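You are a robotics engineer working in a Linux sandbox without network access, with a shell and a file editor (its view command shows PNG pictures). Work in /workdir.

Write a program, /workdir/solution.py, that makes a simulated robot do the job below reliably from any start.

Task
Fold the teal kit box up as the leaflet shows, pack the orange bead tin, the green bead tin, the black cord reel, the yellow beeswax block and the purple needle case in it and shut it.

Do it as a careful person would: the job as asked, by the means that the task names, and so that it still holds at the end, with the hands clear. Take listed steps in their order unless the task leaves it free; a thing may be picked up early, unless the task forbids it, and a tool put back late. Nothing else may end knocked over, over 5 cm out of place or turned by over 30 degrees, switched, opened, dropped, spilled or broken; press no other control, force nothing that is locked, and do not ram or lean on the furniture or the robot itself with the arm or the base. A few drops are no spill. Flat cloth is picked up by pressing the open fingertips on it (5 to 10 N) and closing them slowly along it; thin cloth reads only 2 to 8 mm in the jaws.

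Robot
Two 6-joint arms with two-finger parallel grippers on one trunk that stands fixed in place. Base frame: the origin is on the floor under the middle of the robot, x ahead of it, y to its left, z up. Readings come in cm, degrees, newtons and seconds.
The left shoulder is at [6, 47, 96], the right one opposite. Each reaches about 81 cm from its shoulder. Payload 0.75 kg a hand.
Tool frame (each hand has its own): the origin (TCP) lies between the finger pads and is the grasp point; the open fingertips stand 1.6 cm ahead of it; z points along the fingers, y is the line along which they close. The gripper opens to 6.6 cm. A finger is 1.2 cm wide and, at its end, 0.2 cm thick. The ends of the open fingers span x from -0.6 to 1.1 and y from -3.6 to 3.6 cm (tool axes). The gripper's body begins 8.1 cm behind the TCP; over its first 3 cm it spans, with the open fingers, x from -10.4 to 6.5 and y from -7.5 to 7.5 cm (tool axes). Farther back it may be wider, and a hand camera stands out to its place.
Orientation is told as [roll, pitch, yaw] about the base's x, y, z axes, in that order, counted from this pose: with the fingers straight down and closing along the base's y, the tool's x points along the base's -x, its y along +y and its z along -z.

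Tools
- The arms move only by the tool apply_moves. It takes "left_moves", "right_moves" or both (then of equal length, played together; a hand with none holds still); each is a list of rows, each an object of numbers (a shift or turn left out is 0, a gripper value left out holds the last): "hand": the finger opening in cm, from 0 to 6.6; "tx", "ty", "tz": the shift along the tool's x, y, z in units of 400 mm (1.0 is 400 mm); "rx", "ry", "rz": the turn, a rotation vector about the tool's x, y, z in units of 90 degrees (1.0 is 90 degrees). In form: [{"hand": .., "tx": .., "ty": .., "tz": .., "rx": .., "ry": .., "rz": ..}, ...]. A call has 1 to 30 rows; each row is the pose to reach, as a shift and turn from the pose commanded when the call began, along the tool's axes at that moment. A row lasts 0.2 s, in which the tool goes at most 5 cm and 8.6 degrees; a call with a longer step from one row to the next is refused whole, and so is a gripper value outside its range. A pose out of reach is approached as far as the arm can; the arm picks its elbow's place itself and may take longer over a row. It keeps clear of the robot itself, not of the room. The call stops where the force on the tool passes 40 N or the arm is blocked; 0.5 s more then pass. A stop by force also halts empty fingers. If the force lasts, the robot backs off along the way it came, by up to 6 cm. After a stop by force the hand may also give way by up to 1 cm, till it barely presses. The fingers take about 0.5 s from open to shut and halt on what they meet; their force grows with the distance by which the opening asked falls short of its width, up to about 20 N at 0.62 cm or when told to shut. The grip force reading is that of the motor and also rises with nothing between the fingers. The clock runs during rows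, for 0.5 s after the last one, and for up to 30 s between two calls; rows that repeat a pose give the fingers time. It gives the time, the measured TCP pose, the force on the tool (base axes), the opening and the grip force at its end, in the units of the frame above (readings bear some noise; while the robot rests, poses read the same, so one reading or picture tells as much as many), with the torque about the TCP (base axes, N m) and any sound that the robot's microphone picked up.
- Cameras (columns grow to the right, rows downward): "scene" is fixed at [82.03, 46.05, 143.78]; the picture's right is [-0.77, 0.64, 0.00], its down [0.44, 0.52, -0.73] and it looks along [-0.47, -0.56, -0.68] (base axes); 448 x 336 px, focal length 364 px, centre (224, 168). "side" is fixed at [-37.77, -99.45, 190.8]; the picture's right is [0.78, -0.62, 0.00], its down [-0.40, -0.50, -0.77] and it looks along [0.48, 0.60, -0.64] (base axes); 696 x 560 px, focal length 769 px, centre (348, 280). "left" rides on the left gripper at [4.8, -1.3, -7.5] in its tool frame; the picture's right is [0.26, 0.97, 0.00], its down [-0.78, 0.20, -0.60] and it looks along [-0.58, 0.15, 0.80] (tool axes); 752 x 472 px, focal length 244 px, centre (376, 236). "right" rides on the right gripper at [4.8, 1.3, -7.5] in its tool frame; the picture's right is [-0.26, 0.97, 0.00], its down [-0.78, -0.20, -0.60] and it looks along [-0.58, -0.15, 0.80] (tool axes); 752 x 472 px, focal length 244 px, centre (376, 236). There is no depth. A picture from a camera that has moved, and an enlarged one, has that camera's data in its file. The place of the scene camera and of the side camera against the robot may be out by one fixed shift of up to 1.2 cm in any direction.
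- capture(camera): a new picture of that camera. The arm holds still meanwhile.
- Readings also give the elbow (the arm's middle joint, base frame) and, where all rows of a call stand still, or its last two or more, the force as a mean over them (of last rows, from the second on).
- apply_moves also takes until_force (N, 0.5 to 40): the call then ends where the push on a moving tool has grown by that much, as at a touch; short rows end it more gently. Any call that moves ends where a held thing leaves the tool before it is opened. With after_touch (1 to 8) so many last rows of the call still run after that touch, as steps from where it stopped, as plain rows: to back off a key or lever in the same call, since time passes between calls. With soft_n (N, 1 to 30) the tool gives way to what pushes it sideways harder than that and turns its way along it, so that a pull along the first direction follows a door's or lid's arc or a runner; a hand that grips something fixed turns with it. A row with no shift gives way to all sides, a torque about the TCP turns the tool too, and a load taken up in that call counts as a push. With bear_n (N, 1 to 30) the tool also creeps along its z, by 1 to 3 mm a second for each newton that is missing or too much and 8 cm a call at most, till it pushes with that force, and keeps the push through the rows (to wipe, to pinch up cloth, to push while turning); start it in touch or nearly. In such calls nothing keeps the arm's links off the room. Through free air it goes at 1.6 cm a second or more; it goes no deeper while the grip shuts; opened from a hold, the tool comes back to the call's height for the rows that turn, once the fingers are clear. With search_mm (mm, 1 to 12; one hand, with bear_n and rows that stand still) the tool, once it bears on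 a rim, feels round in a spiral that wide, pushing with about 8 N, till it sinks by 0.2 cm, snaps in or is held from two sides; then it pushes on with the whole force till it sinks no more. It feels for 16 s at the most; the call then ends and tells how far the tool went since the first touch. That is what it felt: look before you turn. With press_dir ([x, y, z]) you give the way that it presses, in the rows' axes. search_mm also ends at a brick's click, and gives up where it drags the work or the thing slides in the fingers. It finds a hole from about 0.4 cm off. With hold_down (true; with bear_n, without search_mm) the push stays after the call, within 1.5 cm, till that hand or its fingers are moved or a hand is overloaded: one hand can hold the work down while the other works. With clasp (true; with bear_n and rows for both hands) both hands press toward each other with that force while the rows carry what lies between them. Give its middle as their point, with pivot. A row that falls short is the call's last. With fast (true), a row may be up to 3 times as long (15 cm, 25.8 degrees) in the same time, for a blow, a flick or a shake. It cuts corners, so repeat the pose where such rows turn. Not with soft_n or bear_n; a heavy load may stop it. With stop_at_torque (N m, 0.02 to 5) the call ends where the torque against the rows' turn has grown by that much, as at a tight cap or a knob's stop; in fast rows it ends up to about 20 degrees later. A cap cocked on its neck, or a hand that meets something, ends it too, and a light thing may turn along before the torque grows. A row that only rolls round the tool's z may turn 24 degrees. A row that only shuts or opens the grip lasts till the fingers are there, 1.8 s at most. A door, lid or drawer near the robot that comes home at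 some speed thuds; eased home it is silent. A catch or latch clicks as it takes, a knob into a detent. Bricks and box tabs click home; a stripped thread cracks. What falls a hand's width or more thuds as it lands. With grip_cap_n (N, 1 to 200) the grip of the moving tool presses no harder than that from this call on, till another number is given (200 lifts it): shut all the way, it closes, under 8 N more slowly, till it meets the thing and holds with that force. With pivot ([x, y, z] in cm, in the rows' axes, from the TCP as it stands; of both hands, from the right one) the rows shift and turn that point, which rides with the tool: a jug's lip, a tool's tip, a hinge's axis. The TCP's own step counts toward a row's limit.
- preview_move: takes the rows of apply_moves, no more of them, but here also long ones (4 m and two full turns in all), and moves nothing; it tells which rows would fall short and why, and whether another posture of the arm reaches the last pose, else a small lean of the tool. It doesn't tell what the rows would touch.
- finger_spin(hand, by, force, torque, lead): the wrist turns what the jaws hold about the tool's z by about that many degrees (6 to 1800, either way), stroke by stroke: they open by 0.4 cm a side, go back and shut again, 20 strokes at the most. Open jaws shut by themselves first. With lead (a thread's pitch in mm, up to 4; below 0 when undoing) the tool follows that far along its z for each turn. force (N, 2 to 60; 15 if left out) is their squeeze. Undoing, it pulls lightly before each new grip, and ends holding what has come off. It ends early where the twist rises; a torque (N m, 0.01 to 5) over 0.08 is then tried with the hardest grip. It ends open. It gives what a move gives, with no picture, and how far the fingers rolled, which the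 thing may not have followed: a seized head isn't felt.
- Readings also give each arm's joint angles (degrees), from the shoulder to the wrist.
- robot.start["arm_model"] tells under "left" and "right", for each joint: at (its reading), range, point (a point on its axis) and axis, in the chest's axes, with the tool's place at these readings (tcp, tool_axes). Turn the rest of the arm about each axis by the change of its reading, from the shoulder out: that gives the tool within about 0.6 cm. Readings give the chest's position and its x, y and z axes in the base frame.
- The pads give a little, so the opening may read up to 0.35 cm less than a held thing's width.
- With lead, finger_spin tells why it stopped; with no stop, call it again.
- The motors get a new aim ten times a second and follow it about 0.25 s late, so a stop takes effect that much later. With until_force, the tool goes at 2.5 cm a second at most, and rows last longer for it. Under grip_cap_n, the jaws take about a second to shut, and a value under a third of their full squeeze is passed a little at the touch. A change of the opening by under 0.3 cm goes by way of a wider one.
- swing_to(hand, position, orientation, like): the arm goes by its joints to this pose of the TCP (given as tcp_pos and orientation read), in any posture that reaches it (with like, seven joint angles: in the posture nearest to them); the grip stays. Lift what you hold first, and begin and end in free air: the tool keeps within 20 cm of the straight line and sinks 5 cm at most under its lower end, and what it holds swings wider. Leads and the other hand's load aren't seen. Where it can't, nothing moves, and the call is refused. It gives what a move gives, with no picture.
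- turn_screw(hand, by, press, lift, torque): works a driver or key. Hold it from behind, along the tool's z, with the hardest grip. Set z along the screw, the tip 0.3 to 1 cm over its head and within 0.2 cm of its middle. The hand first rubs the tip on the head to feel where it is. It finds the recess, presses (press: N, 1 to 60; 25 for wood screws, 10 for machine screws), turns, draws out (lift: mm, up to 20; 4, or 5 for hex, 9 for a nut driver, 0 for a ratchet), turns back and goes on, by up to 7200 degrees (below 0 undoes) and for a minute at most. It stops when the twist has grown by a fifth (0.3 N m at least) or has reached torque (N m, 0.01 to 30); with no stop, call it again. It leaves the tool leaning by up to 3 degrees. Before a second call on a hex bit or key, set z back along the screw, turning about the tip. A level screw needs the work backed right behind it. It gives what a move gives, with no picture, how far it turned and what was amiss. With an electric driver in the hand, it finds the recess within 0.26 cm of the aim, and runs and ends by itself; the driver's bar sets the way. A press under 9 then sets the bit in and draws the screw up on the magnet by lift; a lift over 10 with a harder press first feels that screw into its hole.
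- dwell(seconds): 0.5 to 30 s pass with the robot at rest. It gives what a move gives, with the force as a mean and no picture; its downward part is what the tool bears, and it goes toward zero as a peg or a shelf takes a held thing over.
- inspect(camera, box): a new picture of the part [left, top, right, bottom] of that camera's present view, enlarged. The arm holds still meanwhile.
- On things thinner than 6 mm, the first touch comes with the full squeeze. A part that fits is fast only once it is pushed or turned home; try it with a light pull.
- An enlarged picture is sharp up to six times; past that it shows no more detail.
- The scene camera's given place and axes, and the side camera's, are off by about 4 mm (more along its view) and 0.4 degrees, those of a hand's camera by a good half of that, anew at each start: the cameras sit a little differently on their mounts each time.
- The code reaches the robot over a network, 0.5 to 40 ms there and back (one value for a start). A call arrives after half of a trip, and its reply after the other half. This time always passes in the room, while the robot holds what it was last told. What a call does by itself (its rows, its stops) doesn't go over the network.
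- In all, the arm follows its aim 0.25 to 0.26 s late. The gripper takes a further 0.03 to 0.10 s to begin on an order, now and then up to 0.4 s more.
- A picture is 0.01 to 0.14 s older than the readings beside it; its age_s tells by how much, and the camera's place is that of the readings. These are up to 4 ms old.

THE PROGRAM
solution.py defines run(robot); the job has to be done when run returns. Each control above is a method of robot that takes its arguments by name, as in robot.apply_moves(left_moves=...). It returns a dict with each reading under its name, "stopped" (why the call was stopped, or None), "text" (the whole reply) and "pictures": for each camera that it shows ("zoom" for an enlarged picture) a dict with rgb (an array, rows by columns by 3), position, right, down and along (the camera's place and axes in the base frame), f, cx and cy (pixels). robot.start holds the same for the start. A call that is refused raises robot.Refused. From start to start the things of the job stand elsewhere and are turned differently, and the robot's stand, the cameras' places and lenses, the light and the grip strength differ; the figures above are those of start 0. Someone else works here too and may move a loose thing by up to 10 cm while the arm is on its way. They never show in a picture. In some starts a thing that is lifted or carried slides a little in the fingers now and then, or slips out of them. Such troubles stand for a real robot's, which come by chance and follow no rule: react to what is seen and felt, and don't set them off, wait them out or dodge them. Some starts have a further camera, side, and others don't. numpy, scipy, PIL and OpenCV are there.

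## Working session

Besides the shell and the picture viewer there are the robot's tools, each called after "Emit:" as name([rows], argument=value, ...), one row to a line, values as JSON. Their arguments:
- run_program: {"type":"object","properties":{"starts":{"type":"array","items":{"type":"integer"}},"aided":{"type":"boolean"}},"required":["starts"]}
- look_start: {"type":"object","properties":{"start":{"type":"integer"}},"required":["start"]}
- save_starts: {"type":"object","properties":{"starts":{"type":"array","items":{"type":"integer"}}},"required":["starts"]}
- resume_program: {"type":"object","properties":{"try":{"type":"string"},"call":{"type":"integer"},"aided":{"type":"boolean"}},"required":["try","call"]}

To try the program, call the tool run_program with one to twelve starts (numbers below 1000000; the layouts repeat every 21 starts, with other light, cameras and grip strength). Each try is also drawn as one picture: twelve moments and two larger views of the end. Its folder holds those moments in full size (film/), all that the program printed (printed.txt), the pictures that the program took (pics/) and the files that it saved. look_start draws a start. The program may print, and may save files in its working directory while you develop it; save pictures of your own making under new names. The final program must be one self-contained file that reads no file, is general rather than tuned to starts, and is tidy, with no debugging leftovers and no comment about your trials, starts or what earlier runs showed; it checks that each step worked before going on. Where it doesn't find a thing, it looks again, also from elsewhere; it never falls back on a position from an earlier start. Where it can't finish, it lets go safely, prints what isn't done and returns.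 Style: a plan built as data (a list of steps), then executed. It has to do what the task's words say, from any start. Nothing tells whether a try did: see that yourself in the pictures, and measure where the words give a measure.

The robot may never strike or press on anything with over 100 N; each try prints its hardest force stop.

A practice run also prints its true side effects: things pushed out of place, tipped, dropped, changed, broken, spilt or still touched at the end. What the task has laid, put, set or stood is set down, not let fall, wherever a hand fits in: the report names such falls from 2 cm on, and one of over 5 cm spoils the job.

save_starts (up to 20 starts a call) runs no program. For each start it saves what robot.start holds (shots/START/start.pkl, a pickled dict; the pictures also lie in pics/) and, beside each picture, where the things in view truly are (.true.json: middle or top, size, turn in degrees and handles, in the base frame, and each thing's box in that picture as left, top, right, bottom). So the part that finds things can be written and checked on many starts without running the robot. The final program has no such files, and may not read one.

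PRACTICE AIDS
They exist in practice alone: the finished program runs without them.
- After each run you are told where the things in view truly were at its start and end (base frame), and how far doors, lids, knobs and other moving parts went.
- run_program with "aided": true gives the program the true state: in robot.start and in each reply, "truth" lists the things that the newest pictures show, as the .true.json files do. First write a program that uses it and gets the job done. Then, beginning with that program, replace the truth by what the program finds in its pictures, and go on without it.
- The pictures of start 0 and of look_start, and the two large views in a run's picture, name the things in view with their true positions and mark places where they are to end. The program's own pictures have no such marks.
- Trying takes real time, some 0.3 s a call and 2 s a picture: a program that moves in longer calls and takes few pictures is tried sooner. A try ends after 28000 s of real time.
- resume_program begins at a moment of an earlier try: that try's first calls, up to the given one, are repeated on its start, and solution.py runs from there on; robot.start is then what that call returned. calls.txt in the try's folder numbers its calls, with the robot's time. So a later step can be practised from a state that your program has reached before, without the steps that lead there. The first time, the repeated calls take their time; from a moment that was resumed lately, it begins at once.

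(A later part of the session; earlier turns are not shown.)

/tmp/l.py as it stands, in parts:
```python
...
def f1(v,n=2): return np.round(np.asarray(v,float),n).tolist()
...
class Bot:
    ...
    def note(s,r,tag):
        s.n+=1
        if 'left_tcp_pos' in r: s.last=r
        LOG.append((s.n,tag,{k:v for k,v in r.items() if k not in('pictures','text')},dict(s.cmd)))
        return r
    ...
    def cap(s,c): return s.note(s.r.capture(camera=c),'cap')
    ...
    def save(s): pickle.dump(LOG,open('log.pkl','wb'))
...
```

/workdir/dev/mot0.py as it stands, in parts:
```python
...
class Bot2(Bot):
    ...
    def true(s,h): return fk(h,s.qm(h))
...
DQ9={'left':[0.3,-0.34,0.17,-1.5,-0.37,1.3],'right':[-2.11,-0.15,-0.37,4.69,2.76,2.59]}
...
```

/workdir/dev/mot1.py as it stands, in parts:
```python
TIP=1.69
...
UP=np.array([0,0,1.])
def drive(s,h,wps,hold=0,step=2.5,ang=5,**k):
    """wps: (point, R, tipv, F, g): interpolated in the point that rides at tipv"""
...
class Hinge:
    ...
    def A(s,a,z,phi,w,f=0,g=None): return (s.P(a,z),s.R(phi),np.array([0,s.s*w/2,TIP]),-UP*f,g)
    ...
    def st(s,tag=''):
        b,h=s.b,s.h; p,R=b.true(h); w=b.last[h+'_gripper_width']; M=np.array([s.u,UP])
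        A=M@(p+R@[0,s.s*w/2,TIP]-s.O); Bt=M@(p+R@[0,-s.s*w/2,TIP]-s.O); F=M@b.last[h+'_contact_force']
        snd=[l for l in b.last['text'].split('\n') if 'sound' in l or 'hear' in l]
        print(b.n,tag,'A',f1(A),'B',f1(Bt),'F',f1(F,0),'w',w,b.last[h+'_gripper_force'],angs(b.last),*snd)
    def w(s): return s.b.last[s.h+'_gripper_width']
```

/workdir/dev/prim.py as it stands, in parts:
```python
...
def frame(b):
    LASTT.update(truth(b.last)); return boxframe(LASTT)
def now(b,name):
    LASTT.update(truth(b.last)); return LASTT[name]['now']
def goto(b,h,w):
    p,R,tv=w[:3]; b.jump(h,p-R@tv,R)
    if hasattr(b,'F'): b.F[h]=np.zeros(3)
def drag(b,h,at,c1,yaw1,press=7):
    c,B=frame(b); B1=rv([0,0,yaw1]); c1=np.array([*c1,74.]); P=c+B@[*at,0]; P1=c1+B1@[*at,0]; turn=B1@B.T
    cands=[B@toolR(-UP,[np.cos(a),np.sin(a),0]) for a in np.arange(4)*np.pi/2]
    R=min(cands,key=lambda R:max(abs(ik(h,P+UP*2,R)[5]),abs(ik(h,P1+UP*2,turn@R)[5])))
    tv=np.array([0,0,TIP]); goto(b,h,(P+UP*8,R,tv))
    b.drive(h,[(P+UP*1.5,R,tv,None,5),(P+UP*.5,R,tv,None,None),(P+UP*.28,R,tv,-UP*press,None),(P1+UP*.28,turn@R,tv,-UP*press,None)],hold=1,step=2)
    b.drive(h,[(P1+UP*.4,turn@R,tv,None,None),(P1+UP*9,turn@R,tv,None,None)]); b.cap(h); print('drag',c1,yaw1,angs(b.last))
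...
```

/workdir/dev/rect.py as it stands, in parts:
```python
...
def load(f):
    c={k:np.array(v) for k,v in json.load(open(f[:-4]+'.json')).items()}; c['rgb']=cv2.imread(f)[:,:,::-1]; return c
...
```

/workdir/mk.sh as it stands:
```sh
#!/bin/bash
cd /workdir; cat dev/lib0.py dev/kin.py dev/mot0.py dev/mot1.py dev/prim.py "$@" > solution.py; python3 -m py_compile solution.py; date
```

View /workdir/pics/m.png

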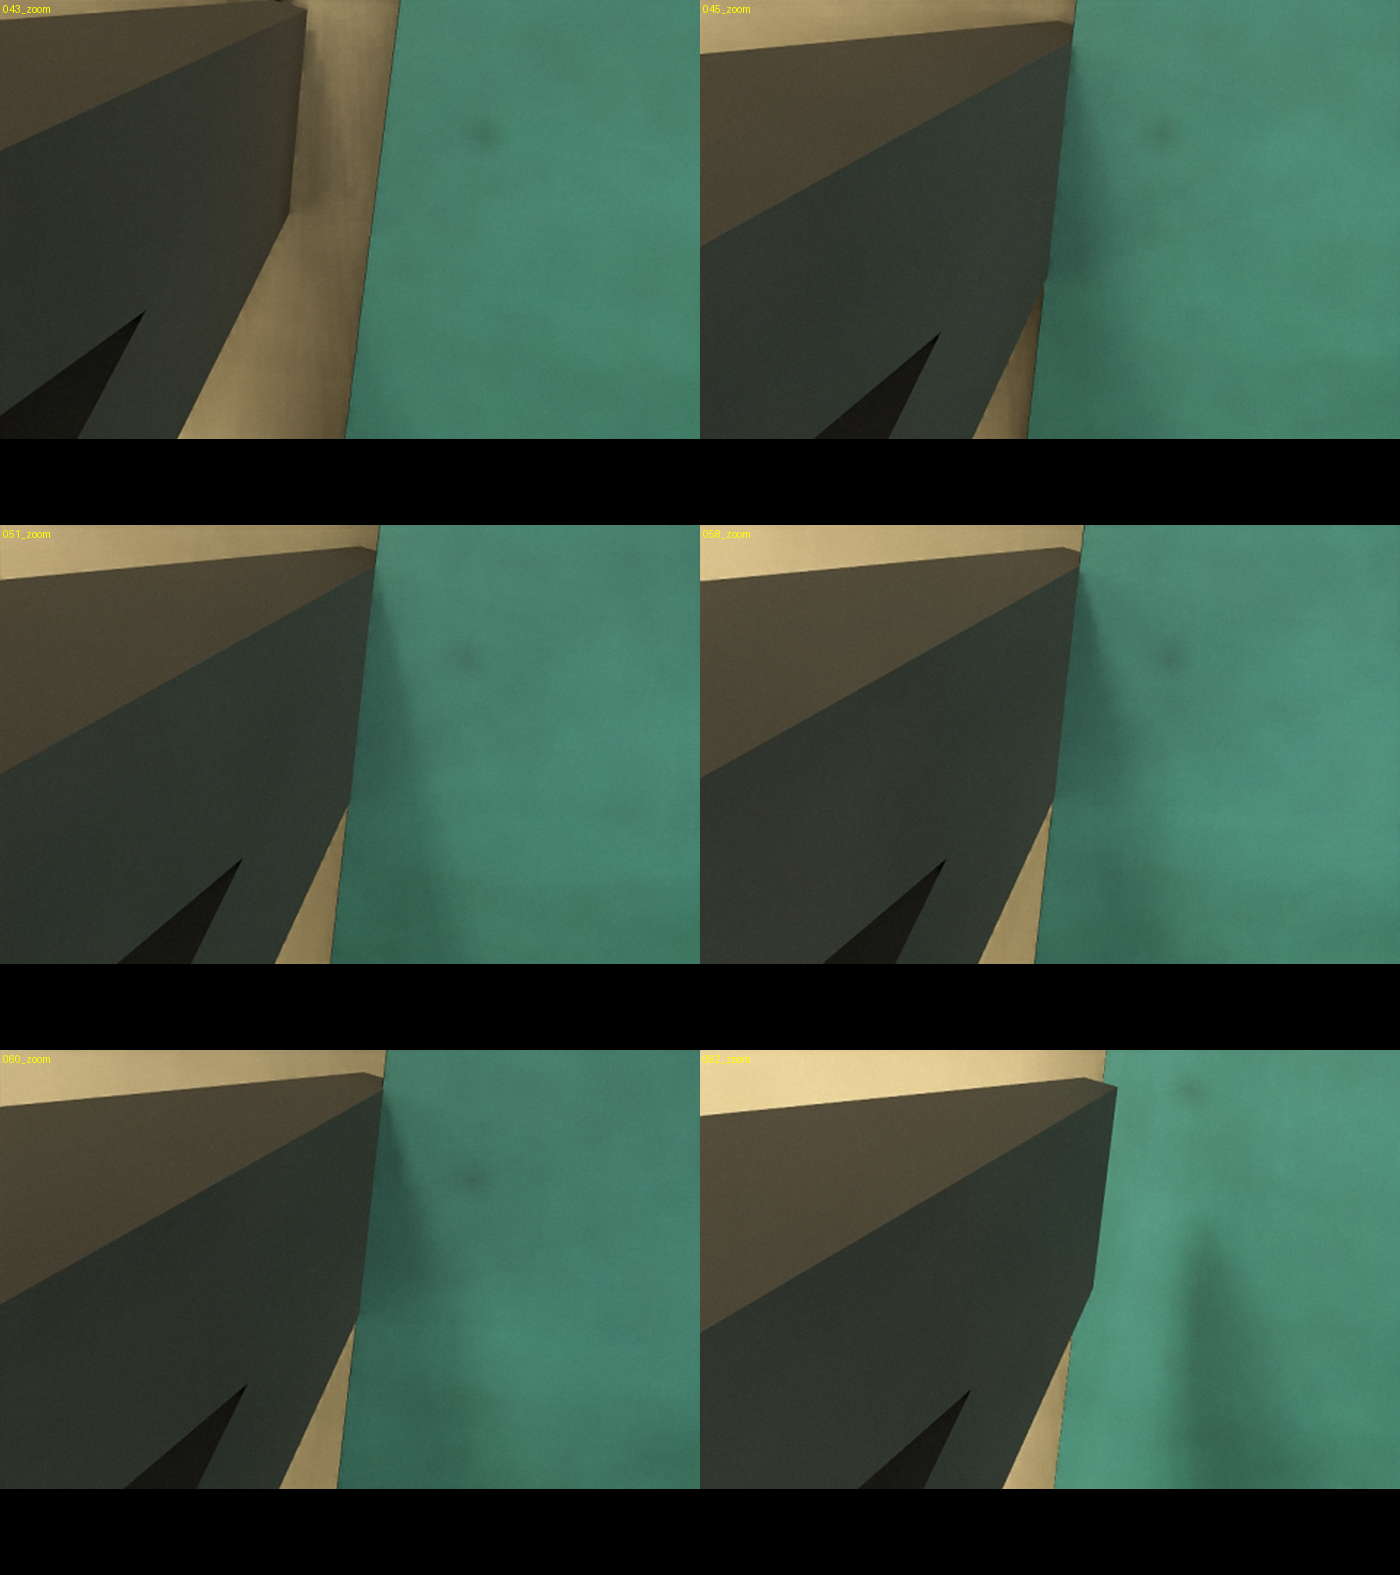

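```bash
cd /workdir; cat > dev/e16.py <<'EOF'
def crack(b,h,O,u,L,name,a,N,G,Y,top=24):
    robot=b.r; t0=-3; w=min(6.6,L-a+.4)
    c,B=frame(b); H=Hinge(b,h,c+B@O,B@u)
    goto(b,h,H.A(a,8,t0,w)); b.cap(h)
    b.drive(h,[H.A(a,1.5,t0,w,g=w),H.A(a,.3,t0,w)],hold=1)
    def bear(rows,n,**k):
        R=b.true(h)[1]
        r=b.note(robot.apply_moves(left_moves=rows,bear_n=n,press_dir=f1(R.T@-UP,3),hold_down=True,**k),'bear')
        if r['stopped']: print(r['stopped'])
    bear([{'tz':0}]*6,10)
    bear([{'hand':w-1.2,'ty':H.s*.3/40}]*4,10); H.st('shut')
    g=b.last[h+'_gripper_force']
    bear([{'ty':H.s*Y/40}]*6,N)
    bear([{'hand':H.w()-G/33,'ty':0}]*3,N); H.st('tight')
    ax=b.true(h)[1].T@H.v; out=[]
    for k in range(top//6):
        bear([dict(zip(('rx','ry','rz'),f1(ax*d/90,5))) for d in (1.5,3,4.5,6)],N,pivot=[0,H.s*H.w()/2,TIP]); out.append('%.0f(w%.2f g%.0f F%s)'%(now(b,name),H.w(),b.last[h+'_gripper_force'],f1([H.u@b.last[h+'_contact_force'],b.last[h+'_contact_force'][2]],0)))
    print(name,*out)
    robot.apply_moves(left_moves=[{'hand':6.6,'tz':-k/40} for k in (1,2,4,6,8)])
    goto(b,h,H.A(a,9,0,w)); H.st('up')
def run(robot):
    b=Bot2(robot,DQ9); h='left'; b.cap(h)
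    crack(b,h,[8.65,0,0],[1,0,0],4.35,'right side',-1.6,18,14,.7)
    drag(b,'left',(0,2),(28,22),-90)
    crack(b,h,[-8.15,18,0],[-1,0,0],3.6,'left lid wing',-1.8,18,14,.7)
    crack(b,h,[0,22.55,0],[0,1,0],3.6,'lid flap',-2.2,20,16,.7)
    b.save()
EOF
./mk.sh dev/e16.py
```

```text
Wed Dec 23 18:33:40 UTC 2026
```

Emit:
resume_program(try="020_start9", call=26, aided=true)

```text
start 9: the program ran to its end; ended at 121 s after 44 calls; force stops 0; side effects: none; picture: runs/024_start9/film.png
truly, at the start (base frame, cm): teal kit box middle [37.9, 7.4, 74.1], turned -82.0 degrees; orange bead tin middle [39.0, -19.6, 75.0], turned 92.0 degrees; teal kit box inside top [38.1, 7.4, 74.3], turned -82.0 degrees; green bead tin middle [28.4, -14.0, 75.0], turned 93.0 degrees; black cord reel middle [47.0, -20.6, 75.1], turned -157.0 degrees; yellow beeswax block middle [52.5, -11.2, 74.9], turned -32.0 degrees; purple needle case middle [38.1, -11.8, 74.8], turned -72.0 degrees; teal kit box front wall middle [29.4, 6.2, 74.1], turned to -0.0 degrees (shut 90.0, open 0.0); teal kit box wall top middle [27.0, 5.8, 74.1], turned to -0.0 degrees (shut 90.0, open 0.0); teal kit box right side middle [39.4, -3.4, 74.1], turned to 0.0 degrees (shut 90.0, open 0.0); teal kit box inner wall middle [24.5, 5.5, 74.1], turned to 0.0 degrees (shut 90.0, open 0.0); teal kit box right front ear middle [30.7, -4.5, 74.1], turned to -0.0 degrees (shut 90.0, open 0.0); teal kit box back wall middle [46.4, 8.5, 74.1], turned to -0.0 degrees (shut 90.0, open 0.0); teal kit box left side middle [36.4, 18.1, 74.1], turned to 0.0 degrees (shut 90.0, open 0.0); teal kit box left front ear middle [27.7, 16.8, 74.1], turned to -0.0 degrees (shut 90.0, open 0.0);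 teal kit box right back ear middle [47.8, -2.2, 74.1], turned to 0.0 degrees (shut 90.0, open 0.0)
truly, at the end (base frame, cm): teal kit box middle [27.0, 21.3, 74.2], turned -91.0 degrees; orange bead tin middle [39.0, -19.6, 75.0], turned 92.0 degrees; teal kit box inside top [27.1, 21.3, 74.3], turned -91.0 degrees; green bead tin middle [28.4, -14.0, 75.0], turned 93.0 degrees; black cord reel middle [47.0, -20.6, 75.1], turned -157.0 degrees; yellow beeswax block middle [52.5, -11.2, 74.9], turned -32.0 degrees; purple needle case middle [38.1, -11.8, 74.8], turned -72.0 degrees; teal kit box lid flap middle [51.2, 21.0, 74.3], turned to 5.1 degrees (shut 90.0, open 0.0); teal kit box lid middle [43.6, 21.1, 74.2], turned to -0.0 degrees (shut 90.0, open 0.0); teal kit box left lid wing middle [44.0, 30.9, 74.4], turned to 10.6 degrees (shut 90.0, open 0.0); teal kit box right lid wing middle [43.8, 11.3, 74.2], turned to 0.4 degrees (shut 90.0, open 0.0); teal kit box back wall middle [35.6, 21.2, 74.2], turned to -0.0 degrees (shut 90.0, open 0.0); teal kit box left back ear middle [35.6, 31.9, 74.9], turned to 0.6 degrees (shut 90.0, open 0.0); teal kit box right back ear middle [35.3, 10.4, 74.4], turned to 0.2 degrees (shut 90.0, open 0.0); red warp roller middle [47.6, 44.0, 77.0], turned -90.0 degrees; brass thumb nut middle [57.7, 44.3, 75.4], turned 90.0 degrees
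truly, parts that move: teal kit box front wall turns from 90 (shut) to 0 (open) degrees: -0 at the start, -0 to 0.3 on the way, 0.2 at the end; teal kit box wall top turns from 90 (shut) to 0 (open) degrees: -0 at the start, -0 to -0 on the way, -0 at the end; teal kit box right side turns from 90 (shut) to 0 (open) degrees: 0 at the start, 0 to 23.9 on the way, 7.5 at the end; teal kit box inner wall turns from 90 (shut) to 0 (open) degrees: 0 at the start, 0 to 0 on the way, -0 at the end; teal kit box right front ear turns from 90 (shut) to 0 (open) degrees: -0 at the start, -0 to 0.3 on the way, 0.2 at the end; teal kit box back wall turns from 90 (shut) to 0 (open) degrees: -0 at the start, -0.6 to 0.2 on the way, -0 at the end; teal kit box left side turns from 90 (shut) to 0 (open) degrees: 0 at the start, 0 to 18.7 on the way, 18.6 at the end; teal kit box left front ear turns from 90 (shut) to 0 (open) degrees: -0 at the start, -0 to -0 on the way, -0 at the end
6 shut A [-1.02, 0.27] B [4.43, 0.02] F [3.0, 13.0] w 5.46 9.4 RS1 | [33.4, 19.7, 74.1] y-90.0 t0
8 tight A [-1.02, 0.29] B [4.41, 0.15] F [4.0, 18.0] w 5.43 12.7 RS2 | [33.4, 19.8, 74.1] y-90.0 t0
right side 10(w5.40 g11 F[3.0, 21.0]) 17(w5.34 g10 F[3.0, 20.0]) 24(w5.28 g8 F[1.0, 19.0]) 8(w4.98 g0 F[-1.0, 19.0])
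13 up A [-1.45, 10.15] B [5.12, 10.31] F [-8.0, 0.0] w 6.57 0.1 RS8 | [33.4, 21.2, 74.1] y-91.0 t0
drag [28. 22. 74.] -90 LS19 RS8 LB1 | [28.6, 21.9, 74.2] y-91.0 t0
22 shut A [-1.19, 0.37] B [3.57, 0.1] F [3.0, 13.0] w 4.77 5.7 LS19 LB1 | [28.6, 21.9, 74.2] y-90.0 t0
24 tight A [-1.34, 0.33] B [3.39, 0.08] F [6.0, 20.0] w 4.74 12.2 LS19 LB1 | [28.8, 21.8, 74.2] y-90.0 t0
left lid wing 8(w4.71 g11 F[6.0, 18.0]) 17(w4.68 g10 F[7.0, 20.0]) 25(w4.62 g8 F[6.0, 21.0]) 33(w4.53 g5 F[5.0, 19.0])
29 up A [-2.08, 9.11] B [4.52, 9.13] F [-3.0, -2.0] w 6.6 0.0 LS19 LB1 BW-1 LW10 FL1 | [28.7, 21.2, 74.2] y-91.0 t0
34 shut A [-1.56, 0.38] B [3.65, 0.16] F [8.0, 10.0] w 5.22 7.3 LB1 LW10 FL2 | [28.8, 21.2, 74.2] y-91.0 t0
36 tight A [-1.53, 0.38] B [3.66, 0.27] F [-1.0, 22.0] w 5.19 15.2 LB1 LW10 FL3 | [28.8, 21.2, 74.2] y-91.0 t0
lid flap 12(w5.16 g14 F[3.0, 23.0]) 21(w5.07 g12 F[1.0, 21.0]) 5(w4.71 g0 F[-1.0, 22.0]) 5(w4.65 g0 F[-1.0, 21.0])
41 up A [-2.37, 8.99] B [4.2, 9.01] F [-10.0, 0.0] w 6.57 0.1 LB1 LW11 FL5 | [27.0, 21.3, 74.2] y-91.0 t0
```

```bash
cd /workdir; grep -n "half" dev/fit2.py | head -5; python3 - <<'EOF'
import json,glob
n=set()
for k in (0,3,9):
    T={}
    for f in glob.glob(f'shots/{k}/pics/*.true.json'):
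        d=json.load(open(f)); d=d if isinstance(d,list) else d.get('things',d)
        for t in d: T[t['name']]=t
    print(k,[(a,t.get('centre',t.get('top')),t.get('size')) for a,t in T.items() if 'kit box' not in a])
EOF
```

```text
6:half=[(0,-15.5),(3.05,-15.5),(3.25,-15.8),(6.45,-15.8),(6.6,-15.5),(8.15,-15.5),(8.45,-10.8),(8.85,-10.8),(8.95,-11.65),(11.85,-11.65),(12.85,-9.7),(12.85,-6.13),(13.0,-6.13),(13.0,6.2),(12.85,6.2),(12.85,9.25),(11.8,11.2),(8.95,11.2),(8.75,10.85),(8.25,10.85),(8.25,11.45),(9.4,11.9),(10.3,12.95),(11.75,15.35),(11.75,20.65),(8.25,21.95),(8.25,22.7),(7.75,22.7),(6.6,26.15),(0,26.15)]
10:        polys=[half,[(3,-5.95),(3,-5.5),(6.65,-5.5),(6.65,-5.95),(3,-5.95)]]
0 [('orange bead tin', [43.3, -22.2, 75.0], [3.7, 3.7, 2.0]), ('green bead tin', [33.0, -22.5, 75.0], [3.7, 3.7, 2.0]), ('black cord reel', [53.1, -14.1, 75.1], [3.0, 3.0, 2.2]), ('yellow beeswax block', [50.8, -20.9, 74.9], [4.0, 2.8, 1.8]), ('purple needle case', [59.8, -14.3, 74.8], [5.8, 2.0, 1.7])]
3 [('orange bead tin', [34.8, -16.9, 75.0], [3.7, 3.7, 2.0]), ('green bead tin', [42.7, -15.4, 75.0], [3.7, 3.7, 2.0]), ('black cord reel', [27.5, -23.8, 75.1], [3.0, 3.0, 2.2]), ('yellow beeswax block', [47.7, -5.3, 74.9], [4.0, 2.8, 1.8]), ('purple needle case', [58.3, -11.0, 74.8], [5.8, 2.0, 1.7])]
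9 [('orange bead tin', [39.0, -19.6, 75.0], [3.7, 3.7, 2.0]), ('green bead tin', [28.4, -14.0, 75.0], [3.7, 3.7, 2.0]), ('black cord reel', [47.0, -20.6, 75.1], [3.0, 3.0, 2.2]), ('yellow beeswax block', [52.5, -11.2, 74.9], [4.0, 2.8, 1.8]), ('purple needle case', [38.1, -11.8, 74.8], [5.8, 2.0, 1.7])]
```

```bash
cd /workdir; ls; ls dev runs; cat mk.sh; wc -l dev/*.py
```

```text
__pycache__
dev
mk.sh
pics
runs
shots
solution.py
start0
dev:
e1.py
e10.py
e11.py
e12.py
e13.py
e14.py
e15.py
e16.py
e2.py
e3.py
e4.py
e5.py
e6.py
e7.py
e8.py
e9.py
fit1.py
fit2.py
fit3.py
fit4.py
fit5.py
fit6.py
kin.py
lib0.py
mont.py
mot0.py
mot1.py
prim.py
rect.py
show.py

runs:
002_start1
003_start15
004_start15
005_start9
006_start3
006_start9
007_start9
008_start9
009_start9
010_start9
011_start9
012_start9
013_start9
014_start9
015_start9
016_start9
017_start9
018_start9
019_start9
020_start9
021_start9
022_start9
023_start9
024_start9
#!/bin/bash
cd /workdir; cat dev/lib0.py dev/kin.py dev/mot0.py dev/mot1.py dev/prim.py "$@" > solution.py; python3 -m py_compile solution.py; date
   17 dev/e1.py
    6 dev/e10.py
   16 dev/e11.py
    6 dev/e12.py
   14 dev/e13.py
   14 dev/e14.py
   18 dev/e15.py
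   27 dev/e16.py
   11 dev/e2.py
   23 dev/e3.py
   25 dev/e4.py
   24 dev/e5.py
   29 dev/e6.py
   18 dev/e7.py
   20 dev/e8.py
   28 dev/e9.py
   27 dev/fit1.py
   62 dev/fit2.py
   26 dev/fit3.py
   28 dev/fit4.py
   19 dev/fit5.py
   17 dev/fit6.py
   28 dev/kin.py
   70 dev/lib0.py
   12 dev/mont.py
   41 dev/mot0.py
   39 dev/mot1.py
   45 dev/prim.py
   11 dev/rect.py
    9 dev/show.py
  730 total
```

```bash
cd /workdir; cat dev/lib0.py dev/kin.py dev/mot0.py dev/mot1.py dev/prim.py
```

```text
import numpy as np, pickle, time
from scipy.spatial.transform import Rotation as Rot
R0=np.diag([-1.,1,-1])
def rpy2R(o): return Rot.from_euler('xyz',o,degrees=True).as_matrix()@R0
def R2rpy(R): return Rot.from_matrix(R@R0).as_euler('xyz',degrees=True)
def rv(v): return Rot.from_rotvec(np.radians(np.asarray(v,float))).as_matrix()
def f1(v,n=2): return np.round(np.asarray(v,float),n).tolist()
LOG=[]
class Bot:
    def __init__(s,robot):
        s.r=robot; s.last=robot.start
        s.cmd={h:(np.array(robot.start[h+'_tcp_pos']),rpy2R(robot.start[h+'_orientation'])) for h in('left','right')}
        s.n=0
    def pose(s,h): return np.array(s.last[h+'_tcp_pos']),rpy2R(s.last[h+'_orientation'])
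    def note(s,r,tag):
        s.n+=1
        if 'left_tcp_pos' in r: s.last=r
        LOG.append((s.n,tag,{k:v for k,v in r.items() if k not in('pictures','text')},dict(s.cmd)))
        return r
    def swing(s,h,p,R,**k):
        r=s.r.swing_to(hand=h,position=f1(p,3),orientation=f1(R2rpy(R),3),**k)
        s.cmd[h]=(np.array(p,float),R); return s.note(r,'swing')
    def rows(s,h,poses):
        p0,Rc=s.cmd[h]; out=[]
        for q in poses:
            t=Rc.T@(np.array(q[0])-p0)/40; w=Rot.from_matrix(Rc.T@q[1]).as_rotvec()/(np.pi/2)
            row=dict(tx=t[0],ty=t[1],tz=t[2],rx=w[0],ry=w[1],rz=w[2])
            if len(q)>2 and q[2] is not None: row['hand']=q[2]
            out.append({k:float(v) for k,v in row.items()})
        return out
    def play(s,h,poses,**k):
        for i in range(0,len(poses),30):
            ps=poses[i:i+30]
            r=s.r.apply_moves(**{h+'_moves':s.rows(h,ps)},**k)
            s.cmd[h]=(np.array(ps[-1][0],float),ps[-1][1]); s.note(r,'play')
            if r['stopped']: print('STOPPED',r['stopped']); break
        return r
    def line(s,a,b,step=2.5,ang=7,g=None):
        w=Rot.from_matrix(a[1].T@b[1]).as_rotvec()
        n=int(max(1,np.ceil(np.linalg.norm(np.array(b[0])-a[0])/step),np.ceil(np.degrees(np.linalg.norm(w))/ang)))
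        return [(np.array(a[0])+(np.array(b[0])-a[0])*(i/n),a[1]@Rot.from_rotvec(w*i/n).as_matrix(),g) for i in range(1,n+1)]
    def go(s,h,p,R=None,g=None,step=2.5,hold=0,**k):
        if R is None: R=s.cmd[h][1]
        ps=s.line(s.cmd[h],(p,R),step,g=g); ps+=[ps[-1]]*hold
        return s.play(h,ps,**k)
    def show(s,h,tag=''):
        p,R=s.pose(h); pc,Rc=s.cmd[h]
        print(s.n,tag,h[0],'t',s.last['time'],'p',f1(p),'err',f1(p-pc),'rerr',f1(np.degrees(Rot.from_matrix(R@Rc.T).as_rotvec()),1),'F',s.last[h+'_contact_force'],'w',s.last[h+'_gripper_width'])
    def cap(s,c): return s.note(s.r.capture(camera=c),'cap')
    def zoom(s,c,P,rad):
        pic=s.r.start['pictures'][c]; d=np.array(P)-pic['position']; z=d@pic['along']
        u=pic['cx']+pic['f']*(d@pic['right'])/z; v=pic['cy']+pic['f']*(d@pic['down'])/z; k=pic['f']*rad/z
        H,W=pic['rgb'].shape[:2]; kx=k*W/H
        u=np.clip(u,kx,W-kx); v=np.clip(v,k,H-k)
        return s.note(s.r.inspect(camera=c,box=[int(u-kx),int(v-k),int(u+kx),int(v+k)]),'zoom')
    def save(s): pickle.dump(LOG,open('log.pkl','wb'))
def truth(r): return {t['name'].replace('teal kit box ',''):t for t in r.get('truth',[])}
def boxframe(T):
    b=T['teal kit box']; return np.array([b['centre'][0],b['centre'][1],74.0]),rv([0,0,b['yaw']])
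SH={'left side':'LS','right side':'RS','left front ear':'LF','right front ear':'RF','left back ear':'LB','right back ear':'RB','front wall':'FW','wall top':'WT','inner wall':'IW','back wall':'BW','lid':'LID','left lid wing':'LW','right lid wing':'RW','lid flap':'FL'}
def angs(r):
    T=truth(r); s=' '.join('%s%.0f'%(v,T[k]['now']) for k,v in SH.items() if k in T and abs(T[k]['now'])>0.5)
    if 'teal kit box' in T: b=T['teal kit box']; s+=' | %s y%s t%s'%(b['centre'],b['yaw'],b['tilt'])
    return s
def toolR(z,y):
    z=np.array(z,float); z/=np.linalg.norm(z); y=np.array(y,float); y-=z*(y@z); y/=np.linalg.norm(y)
    return np.column_stack([np.cross(y,z),y,z])
def tr(b,h,tag=''):
    p,R=b.pose(h); pc,Rc=b.cmd[h]; snd=[l for l in b.last['text'].split('\n') if 'sound' in l or 'hear' in l]
    print(b.n,tag,h[0],f1(p),'e',f1(p-pc),'F',b.last[h+'_contact_force'],'w',b.last[h+'_gripper_width'],angs(b.last),*snd)
SIDE={'left':-1.,'right':1.}
UPPER=np.array([5.955,0,30.]); FORE=30.0; HAND=19.97
MT=np.array([[0,0,1.],[0,1,0],[-1,0,0]])
def rx(a): c,s=np.cos(a),np.sin(a); return np.array([[1,0,0],[0,c,-s],[0,s,c]])
def ry(a): c,s=np.cos(a),np.sin(a); return np.array([[c,0,s],[0,1,0],[-s,0,c]])
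def rz(a): c,s=np.cos(a),np.sin(a); return np.array([[c,-s,0],[s,c,0],[0,0,1]])
def shoulder(h): return np.array([6.,-47*SIDE[h],96.])
def chain(h,q):
    S=shoulder(h); A=rz(q[0]); B=A@ry(q[1]); E=S+B@UPPER; C=B@ry(q[2]-np.pi/2); Wr=E+C[:,0]*FORE
    D=C@rx(q[3]); F=D@ry(q[4]); G=F@rx(q[5])
    return Wr+G[:,0]*HAND,G@MT,np.array([S,S,E,Wr,Wr,Wr]),np.array([A[:,2],A[:,1],A[:,1],C[:,0],D[:,1],F[:,0]])
def fk(h,q): return chain(h,q)[:2]
def wrap(a): return (a+np.pi)%(2*np.pi)-np.pi
def ik(h,p,R,near=None):
    w=np.asarray(p)-R[:,2]*HAND-shoulder(h); r=np.hypot(w[0],w[1]); d=np.hypot(r,w[2]); L=np.linalg.norm(UPPER); off=np.arctan2(UPPER[0],UPPER[2])
    if d>L+FORE: return None
    q0=np.arctan2(w[1],w[0])
    q1=np.arctan2(r,w[2])-np.arccos((L*L+d*d-FORE*FORE)/(2*L*d))-off
    q2=np.pi-np.arccos((L*L+FORE*FORE-d*d)/(2*L*FORE))+off
    M=(rz(q0)@ry(q1+q2-np.pi/2)).T@R@MT.T
    q4=np.arccos(np.clip(M[0,0],-1,1)); q3=np.arctan2(M[1,0],-M[2,0]); q5=np.arctan2(M[0,1],M[0,2])
    a=np.array([q0,q1,q2,q3,q4,q5]); b=np.array([q0,q1,q2,wrap(q3+np.pi),-q4,wrap(q5+np.pi)])
    if near is not None and abs(b[3]-near[3])<abs(a[3]-near[3]): return b
    return a
def qread(h,r):
    j=np.radians(r[h+'_joint angles'])[[0,1,3,4,5,6]]; s=SIDE[h]; return j*[s,1,1,s,1,s]
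def jac(h,q):
    p,R,O,Z=chain(h,q); return np.vstack([np.cross(Z,p-O).T,Z.T])
FRIC=np.radians([.27,.79,.44,.13,.1,.32])
def sag(h,q):
    p,R,O,Z=chain(h,q); g=np.array([0,0,-1.])
    M=[(.8,(O[1]+O[2])/2,1),(.7,O[2]+(O[3]-O[2])*.55,2),(.75,O[3]+R[:,2]*7-R[:,0]*1,5)]
    return np.radians([0,.17,.18,1.1,.3,0])*np.array([sum(m*Z[j]@np.cross(P-O[j],g) for m,P,last in M if j<=last) for j in range(6)])*.0981
class Bot2(Bot):
    def __init__(s,robot,dq):
        Bot.__init__(s,robot); s.dq={h:np.radians(dq[h]) for h in SIDE}; s.dir={h:np.zeros(6) for h in SIDE}; s.qd={h:s.qm(h) for h in SIDE}; s.des={h:s.true(h) for h in SIDE}
    def qm(s,h): return ik(h,*s.pose(h),near=qread(h,s.last))+s.dq[h]
    def true(s,h): return fk(h,s.qm(h))
    def comp(s,h,p,R):
        q=ik(h,p,R,s.qd[h]); s.dir[h]=np.clip(s.dir[h]+wrap(q-s.qd[h])/np.radians(.15),-1,1); s.qd[h]=q; s.des[h]=(np.array(p),R)
        return fk(h,q-s.dq[h]+FRIC*s.dir[h]-sag(h,q))
    def jump(s,h,p,R):
        q=ik(h,p,R); s.qd[h]=s.qm(h); sg=np.array([SIDE[h],1,1,SIDE[h],1,SIDE[h]])
        return s.swing(h,*s.comp(h,p,R),like=f1(np.degrees(np.insert(q*sg,2,0))))
    def path(s,h,wps,step=1.2,hold=1,**k):
        ps=[]; a=s.des[h]
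        for w in wps:
            w=(np.array(w[0],float),w[1] if len(w)>1 and w[1] is not None else a[1],w[2] if len(w)>2 else None)
            ps+=s.line(a,w,step,5,w[2]); a=w
        ps=[(*s.comp(h,p,R),g) for p,R,g in ps]; ps+=[ps[-1]]*hold
        r=s.play(h,ps,**k)
        if r['stopped']: s.cmd[h]=s.pose(h); s.qd[h]=s.qm(h); s.des[h]=s.true(h); s.dir[h]*=0
        return r
def tt(b,h,c,B,tipv,tag=''):
    p,R=b.true(h); pd,Rd=b.des[h]; snd=[l for l in b.last['text'].split('\n') if 'sound' in l or 'hear' in l]
    print(b.n,tag,h[0],f1(B.T@(p+R@tipv-c)),'e',f1(B.T@(p+R@tipv-pd-Rd@tipv)),'F',f1(B.T@b.last[h+'_contact_force'],0),'w',b.last[h+'_gripper_width'],angs(b.last),*snd)
DQ9={'left':[0.3,-0.34,0.17,-1.5,-0.37,1.3],'right':[-2.11,-0.15,-0.37,4.69,2.76,2.59]}
KJ=np.array([80,160,240,60,200,10.])
def fpath(s,h,wps,tipv,hold=0,**k):
    ps=[]
    for w in wps:
        p,R,F=w[:3]; g=w[3] if len(w)>3 else None
        q=ik(h,np.array(p)-R@tipv,R,s.qd[h]); s.dir[h]=np.clip(s.dir[h]+wrap(q-s.qd[h])/np.radians(.15),-1,1); s.qd[h]=q; s.des[h]=fk(h,q)
        _,_,O,Z=chain(h,q); tau=np.array([Z[j]@np.cross(p-O[j],F) for j in range(6)])/100
        ps.append((*fk(h,q-s.dq[h]+FRIC*s.dir[h]-sag(h,q)+tau/KJ),g))
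    r=s.play(h,ps+[ps[-1]]*hold,**k)
    if r['stopped']: s.cmd[h]=s.pose(h); s.qd[h]=s.qm(h); s.des[h]=s.true(h); s.dir[h]*=0
    return r
Bot2.fpath=fpath
TIP=1.69
def unit(v): v=np.asarray(v,float); return v/np.linalg.norm(v)
UP=np.array([0,0,1.])
def drive(s,h,wps,hold=0,step=2.5,ang=5,**k):
    """wps: (point, R, tipv, F, g): interpolated in the point that rides at tipv"""
    if not hasattr(s,'F'): s.F={a:np.zeros(3) for a in SIDE}
    ps=[]; p0,Ra=s.des[h]; Fa=s.F[h]
    for w in wps:
        P,Rb,tv,Fb,g=w[:5]; Fb=np.zeros(3) if Fb is None else np.array(Fb,float); P0=p0+Ra@tv
        rot=Rot.from_matrix(Ra.T@Rb).as_rotvec()
        n=int(max(1,np.ceil(np.linalg.norm(P-P0)/step),np.ceil(np.degrees(np.linalg.norm(rot))/ang),np.ceil(np.linalg.norm(Fb-Fa)/6)))
        for i in range(1,n+1):
            t=i/n; R=Ra@Rot.from_rotvec(rot*t).as_matrix(); p=P0+(P-P0)*t; F=Fa+(Fb-Fa)*t
            q=ik(h,p-R@tv,R,s.qd[h]); s.dir[h]=np.clip(s.dir[h]+wrap(q-s.qd[h])/np.radians(.15),-1,1); s.qd[h]=q
            _,_,O,Z=chain(h,q); tau=np.array([Z[j]@np.cross(p-O[j],F) for j in range(6)])/100
            if np.linalg.norm(F)>1: s.dir[h][1:3]=np.clip(tau[1:3]/.6,-1,1)
            ps.append((*fk(h,q-s.dq[h]+FRIC*s.dir[h]-sag(h,q)+tau/KJ),g))
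        p0,Ra,Fa=P-Rb@tv,Rb,Fb
    s.des[h]=(p0,Ra); s.F[h]=Fa
    r=s.play(h,ps+[ps[-1]]*hold,**k)
    if r['stopped']: s.cmd[h]=s.pose(h); s.qd[h]=s.qm(h); s.des[h]=s.true(h); s.dir[h]*=0; s.F[h]=np.zeros(3)
    return r
Bot2.drive=drive
class Hinge:
    def __init__(s,b,h,O,u,flip=None):
        s.b,s.h,s.O,s.u=b,h,np.array(O,float),unit(u); s.v=np.cross(s.u,UP); s.s=1
        if flip is None:
            q=ik(h,s.O+UP*2,s.R(0)); flip=abs(q[5])>np.pi/2
        if flip: s.s=-1
    def R(s,phi): return rv(s.v*phi)@toolR(-UP,-s.u*s.s)
    def P(s,a,z): return s.O+s.u*a+UP*z
    def A(s,a,z,phi,w,f=0,g=None): return (s.P(a,z),s.R(phi),np.array([0,s.s*w/2,TIP]),-UP*f,g)
    def Bf(s,a,z,phi,w,f=0,g=None): return (s.P(a,z),s.R(phi),np.array([0,-s.s*w/2,TIP]),-UP*f,g)
    def st(s,tag=''):
        b,h=s.b,s.h; p,R=b.true(h); w=b.last[h+'_gripper_width']; M=np.array([s.u,UP])
        A=M@(p+R@[0,s.s*w/2,TIP]-s.O); Bt=M@(p+R@[0,-s.s*w/2,TIP]-s.O); F=M@b.last[h+'_contact_force']
        snd=[l for l in b.last['text'].split('\n') if 'sound' in l or 'hear' in l]
        print(b.n,tag,'A',f1(A),'B',f1(Bt),'F',f1(F,0),'w',w,b.last[h+'_gripper_force'],angs(b.last),*snd)
    def w(s): return s.b.last[s.h+'_gripper_width']
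zA=lambda phi:.28+.2*np.sin(np.radians(max(phi,0)))
LASTT={}
def frame(b):
    LASTT.update(truth(b.last)); return boxframe(LASTT)
def now(b,name):
    LASTT.update(truth(b.last)); return LASTT[name]['now']
def goto(b,h,w):
    p,R,tv=w[:3]; b.jump(h,p-R@tv,R)
    if hasattr(b,'F'): b.F[h]=np.zeros(3)
def drag(b,h,at,c1,yaw1,press=7):
    c,B=frame(b); B1=rv([0,0,yaw1]); c1=np.array([*c1,74.]); P=c+B@[*at,0]; P1=c1+B1@[*at,0]; turn=B1@B.T
    cands=[B@toolR(-UP,[np.cos(a),np.sin(a),0]) for a in np.arange(4)*np.pi/2]
    R=min(cands,key=lambda R:max(abs(ik(h,P+UP*2,R)[5]),abs(ik(h,P1+UP*2,turn@R)[5])))
    tv=np.array([0,0,TIP]); goto(b,h,(P+UP*8,R,tv))
    b.drive(h,[(P+UP*1.5,R,tv,None,5),(P+UP*.5,R,tv,None,None),(P+UP*.28,R,tv,-UP*press,None),(P1+UP*.28,turn@R,tv,-UP*press,None)],hold=1,step=2)
    b.drive(h,[(P1+UP*.4,turn@R,tv,None,None),(P1+UP*9,turn@R,tv,None,None)]); b.cap(h); print('drag',c1,yaw1,angs(b.last))
def ratchet(b,H,L,name,a=-1.2,press=8,top=22,goal=35,t0=-3):
    h=H.h; w=min(6.6,L-a+.45)
    goto(b,h,H.A(a,8,t0,w)); b.cap(h)
    b.drive(h,[H.A(a,1.5,t0,w,g=w),H.A(a,.5,t0,w),H.A(a,.28,t0,w,press)],hold=1); out=[]
    wc=w-.6
    for k in range(6):
        b.drive(h,[H.A(a,.28,t0,wc,press,0)],hold=2,grip_cap_n=9); w1=H.w()
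        out.append('[%.0f F%.0f w%.2f'%(now(b,name),b.last[h+'_contact_force'][2],w1))
        if k==0: w0=w1
        if now(b,name)>goal: break
        b.drive(h,[H.A(a,zA(f),f,w1,press,w1-.36) for f in np.arange(t0,top+1,2.5)],grip_cap_n=200)
        out.append('%.0f g%.0f w%.2f]'%(now(b,name),b.last[h+'_gripper_force'],H.w()))
        wo=min(6.6,w1+.5)
        b.drive(h,[H.A(a,zA(top),top,wo,press,wo)]*2+[H.A(a,.28,t0,wo,press)],ang=7)
        wc=min(w1,L*np.cos(np.radians(now(b,name)))-a)
    print(name,*out)
    b.drive(h,[H.A(a,.28,0,w1+.6,press,w1+.6),H.A(a,.5,0,w1+.6),H.A(a,6,0,w1+.6)],grip_cap_n=200); H.st('up')
def held(H,th,s,w,g=None,f=0):
    t=np.radians(th); return (H.P(s*np.cos(t),.14+s*np.sin(t)),H.R(th-90),np.array([0,0,TIP]),-UP*f,g)
def upright(b,H,name,th0=70,over=106,s=1.5):
    h=H.h
    b.drive(h,[held(H,th0,6.5,5.6,5.6),held(H,th0,s,5.6)],hold=1); H.st('around')
    b.drive(h,[held(H,th0,s,0,0)],hold=2); H.st('grip')
    b.drive(h,[held(H,over,s,0)],hold=1,ang=4); H.st('over')
    b.drive(h,[held(H,over,s,0,3.0),held(H,92,s,0),held(H,92,7,0)]); H.st('up')
def fold(b,h,O,u,L,name,**k):
    c,B=frame(b); H=Hinge(b,h,c+B@O,B@u); ratchet(b,H,L,name,**k)
    c,B=frame(b); H.O=c+B@O
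    if now(b,name)>25: upright(b,H,name)
```

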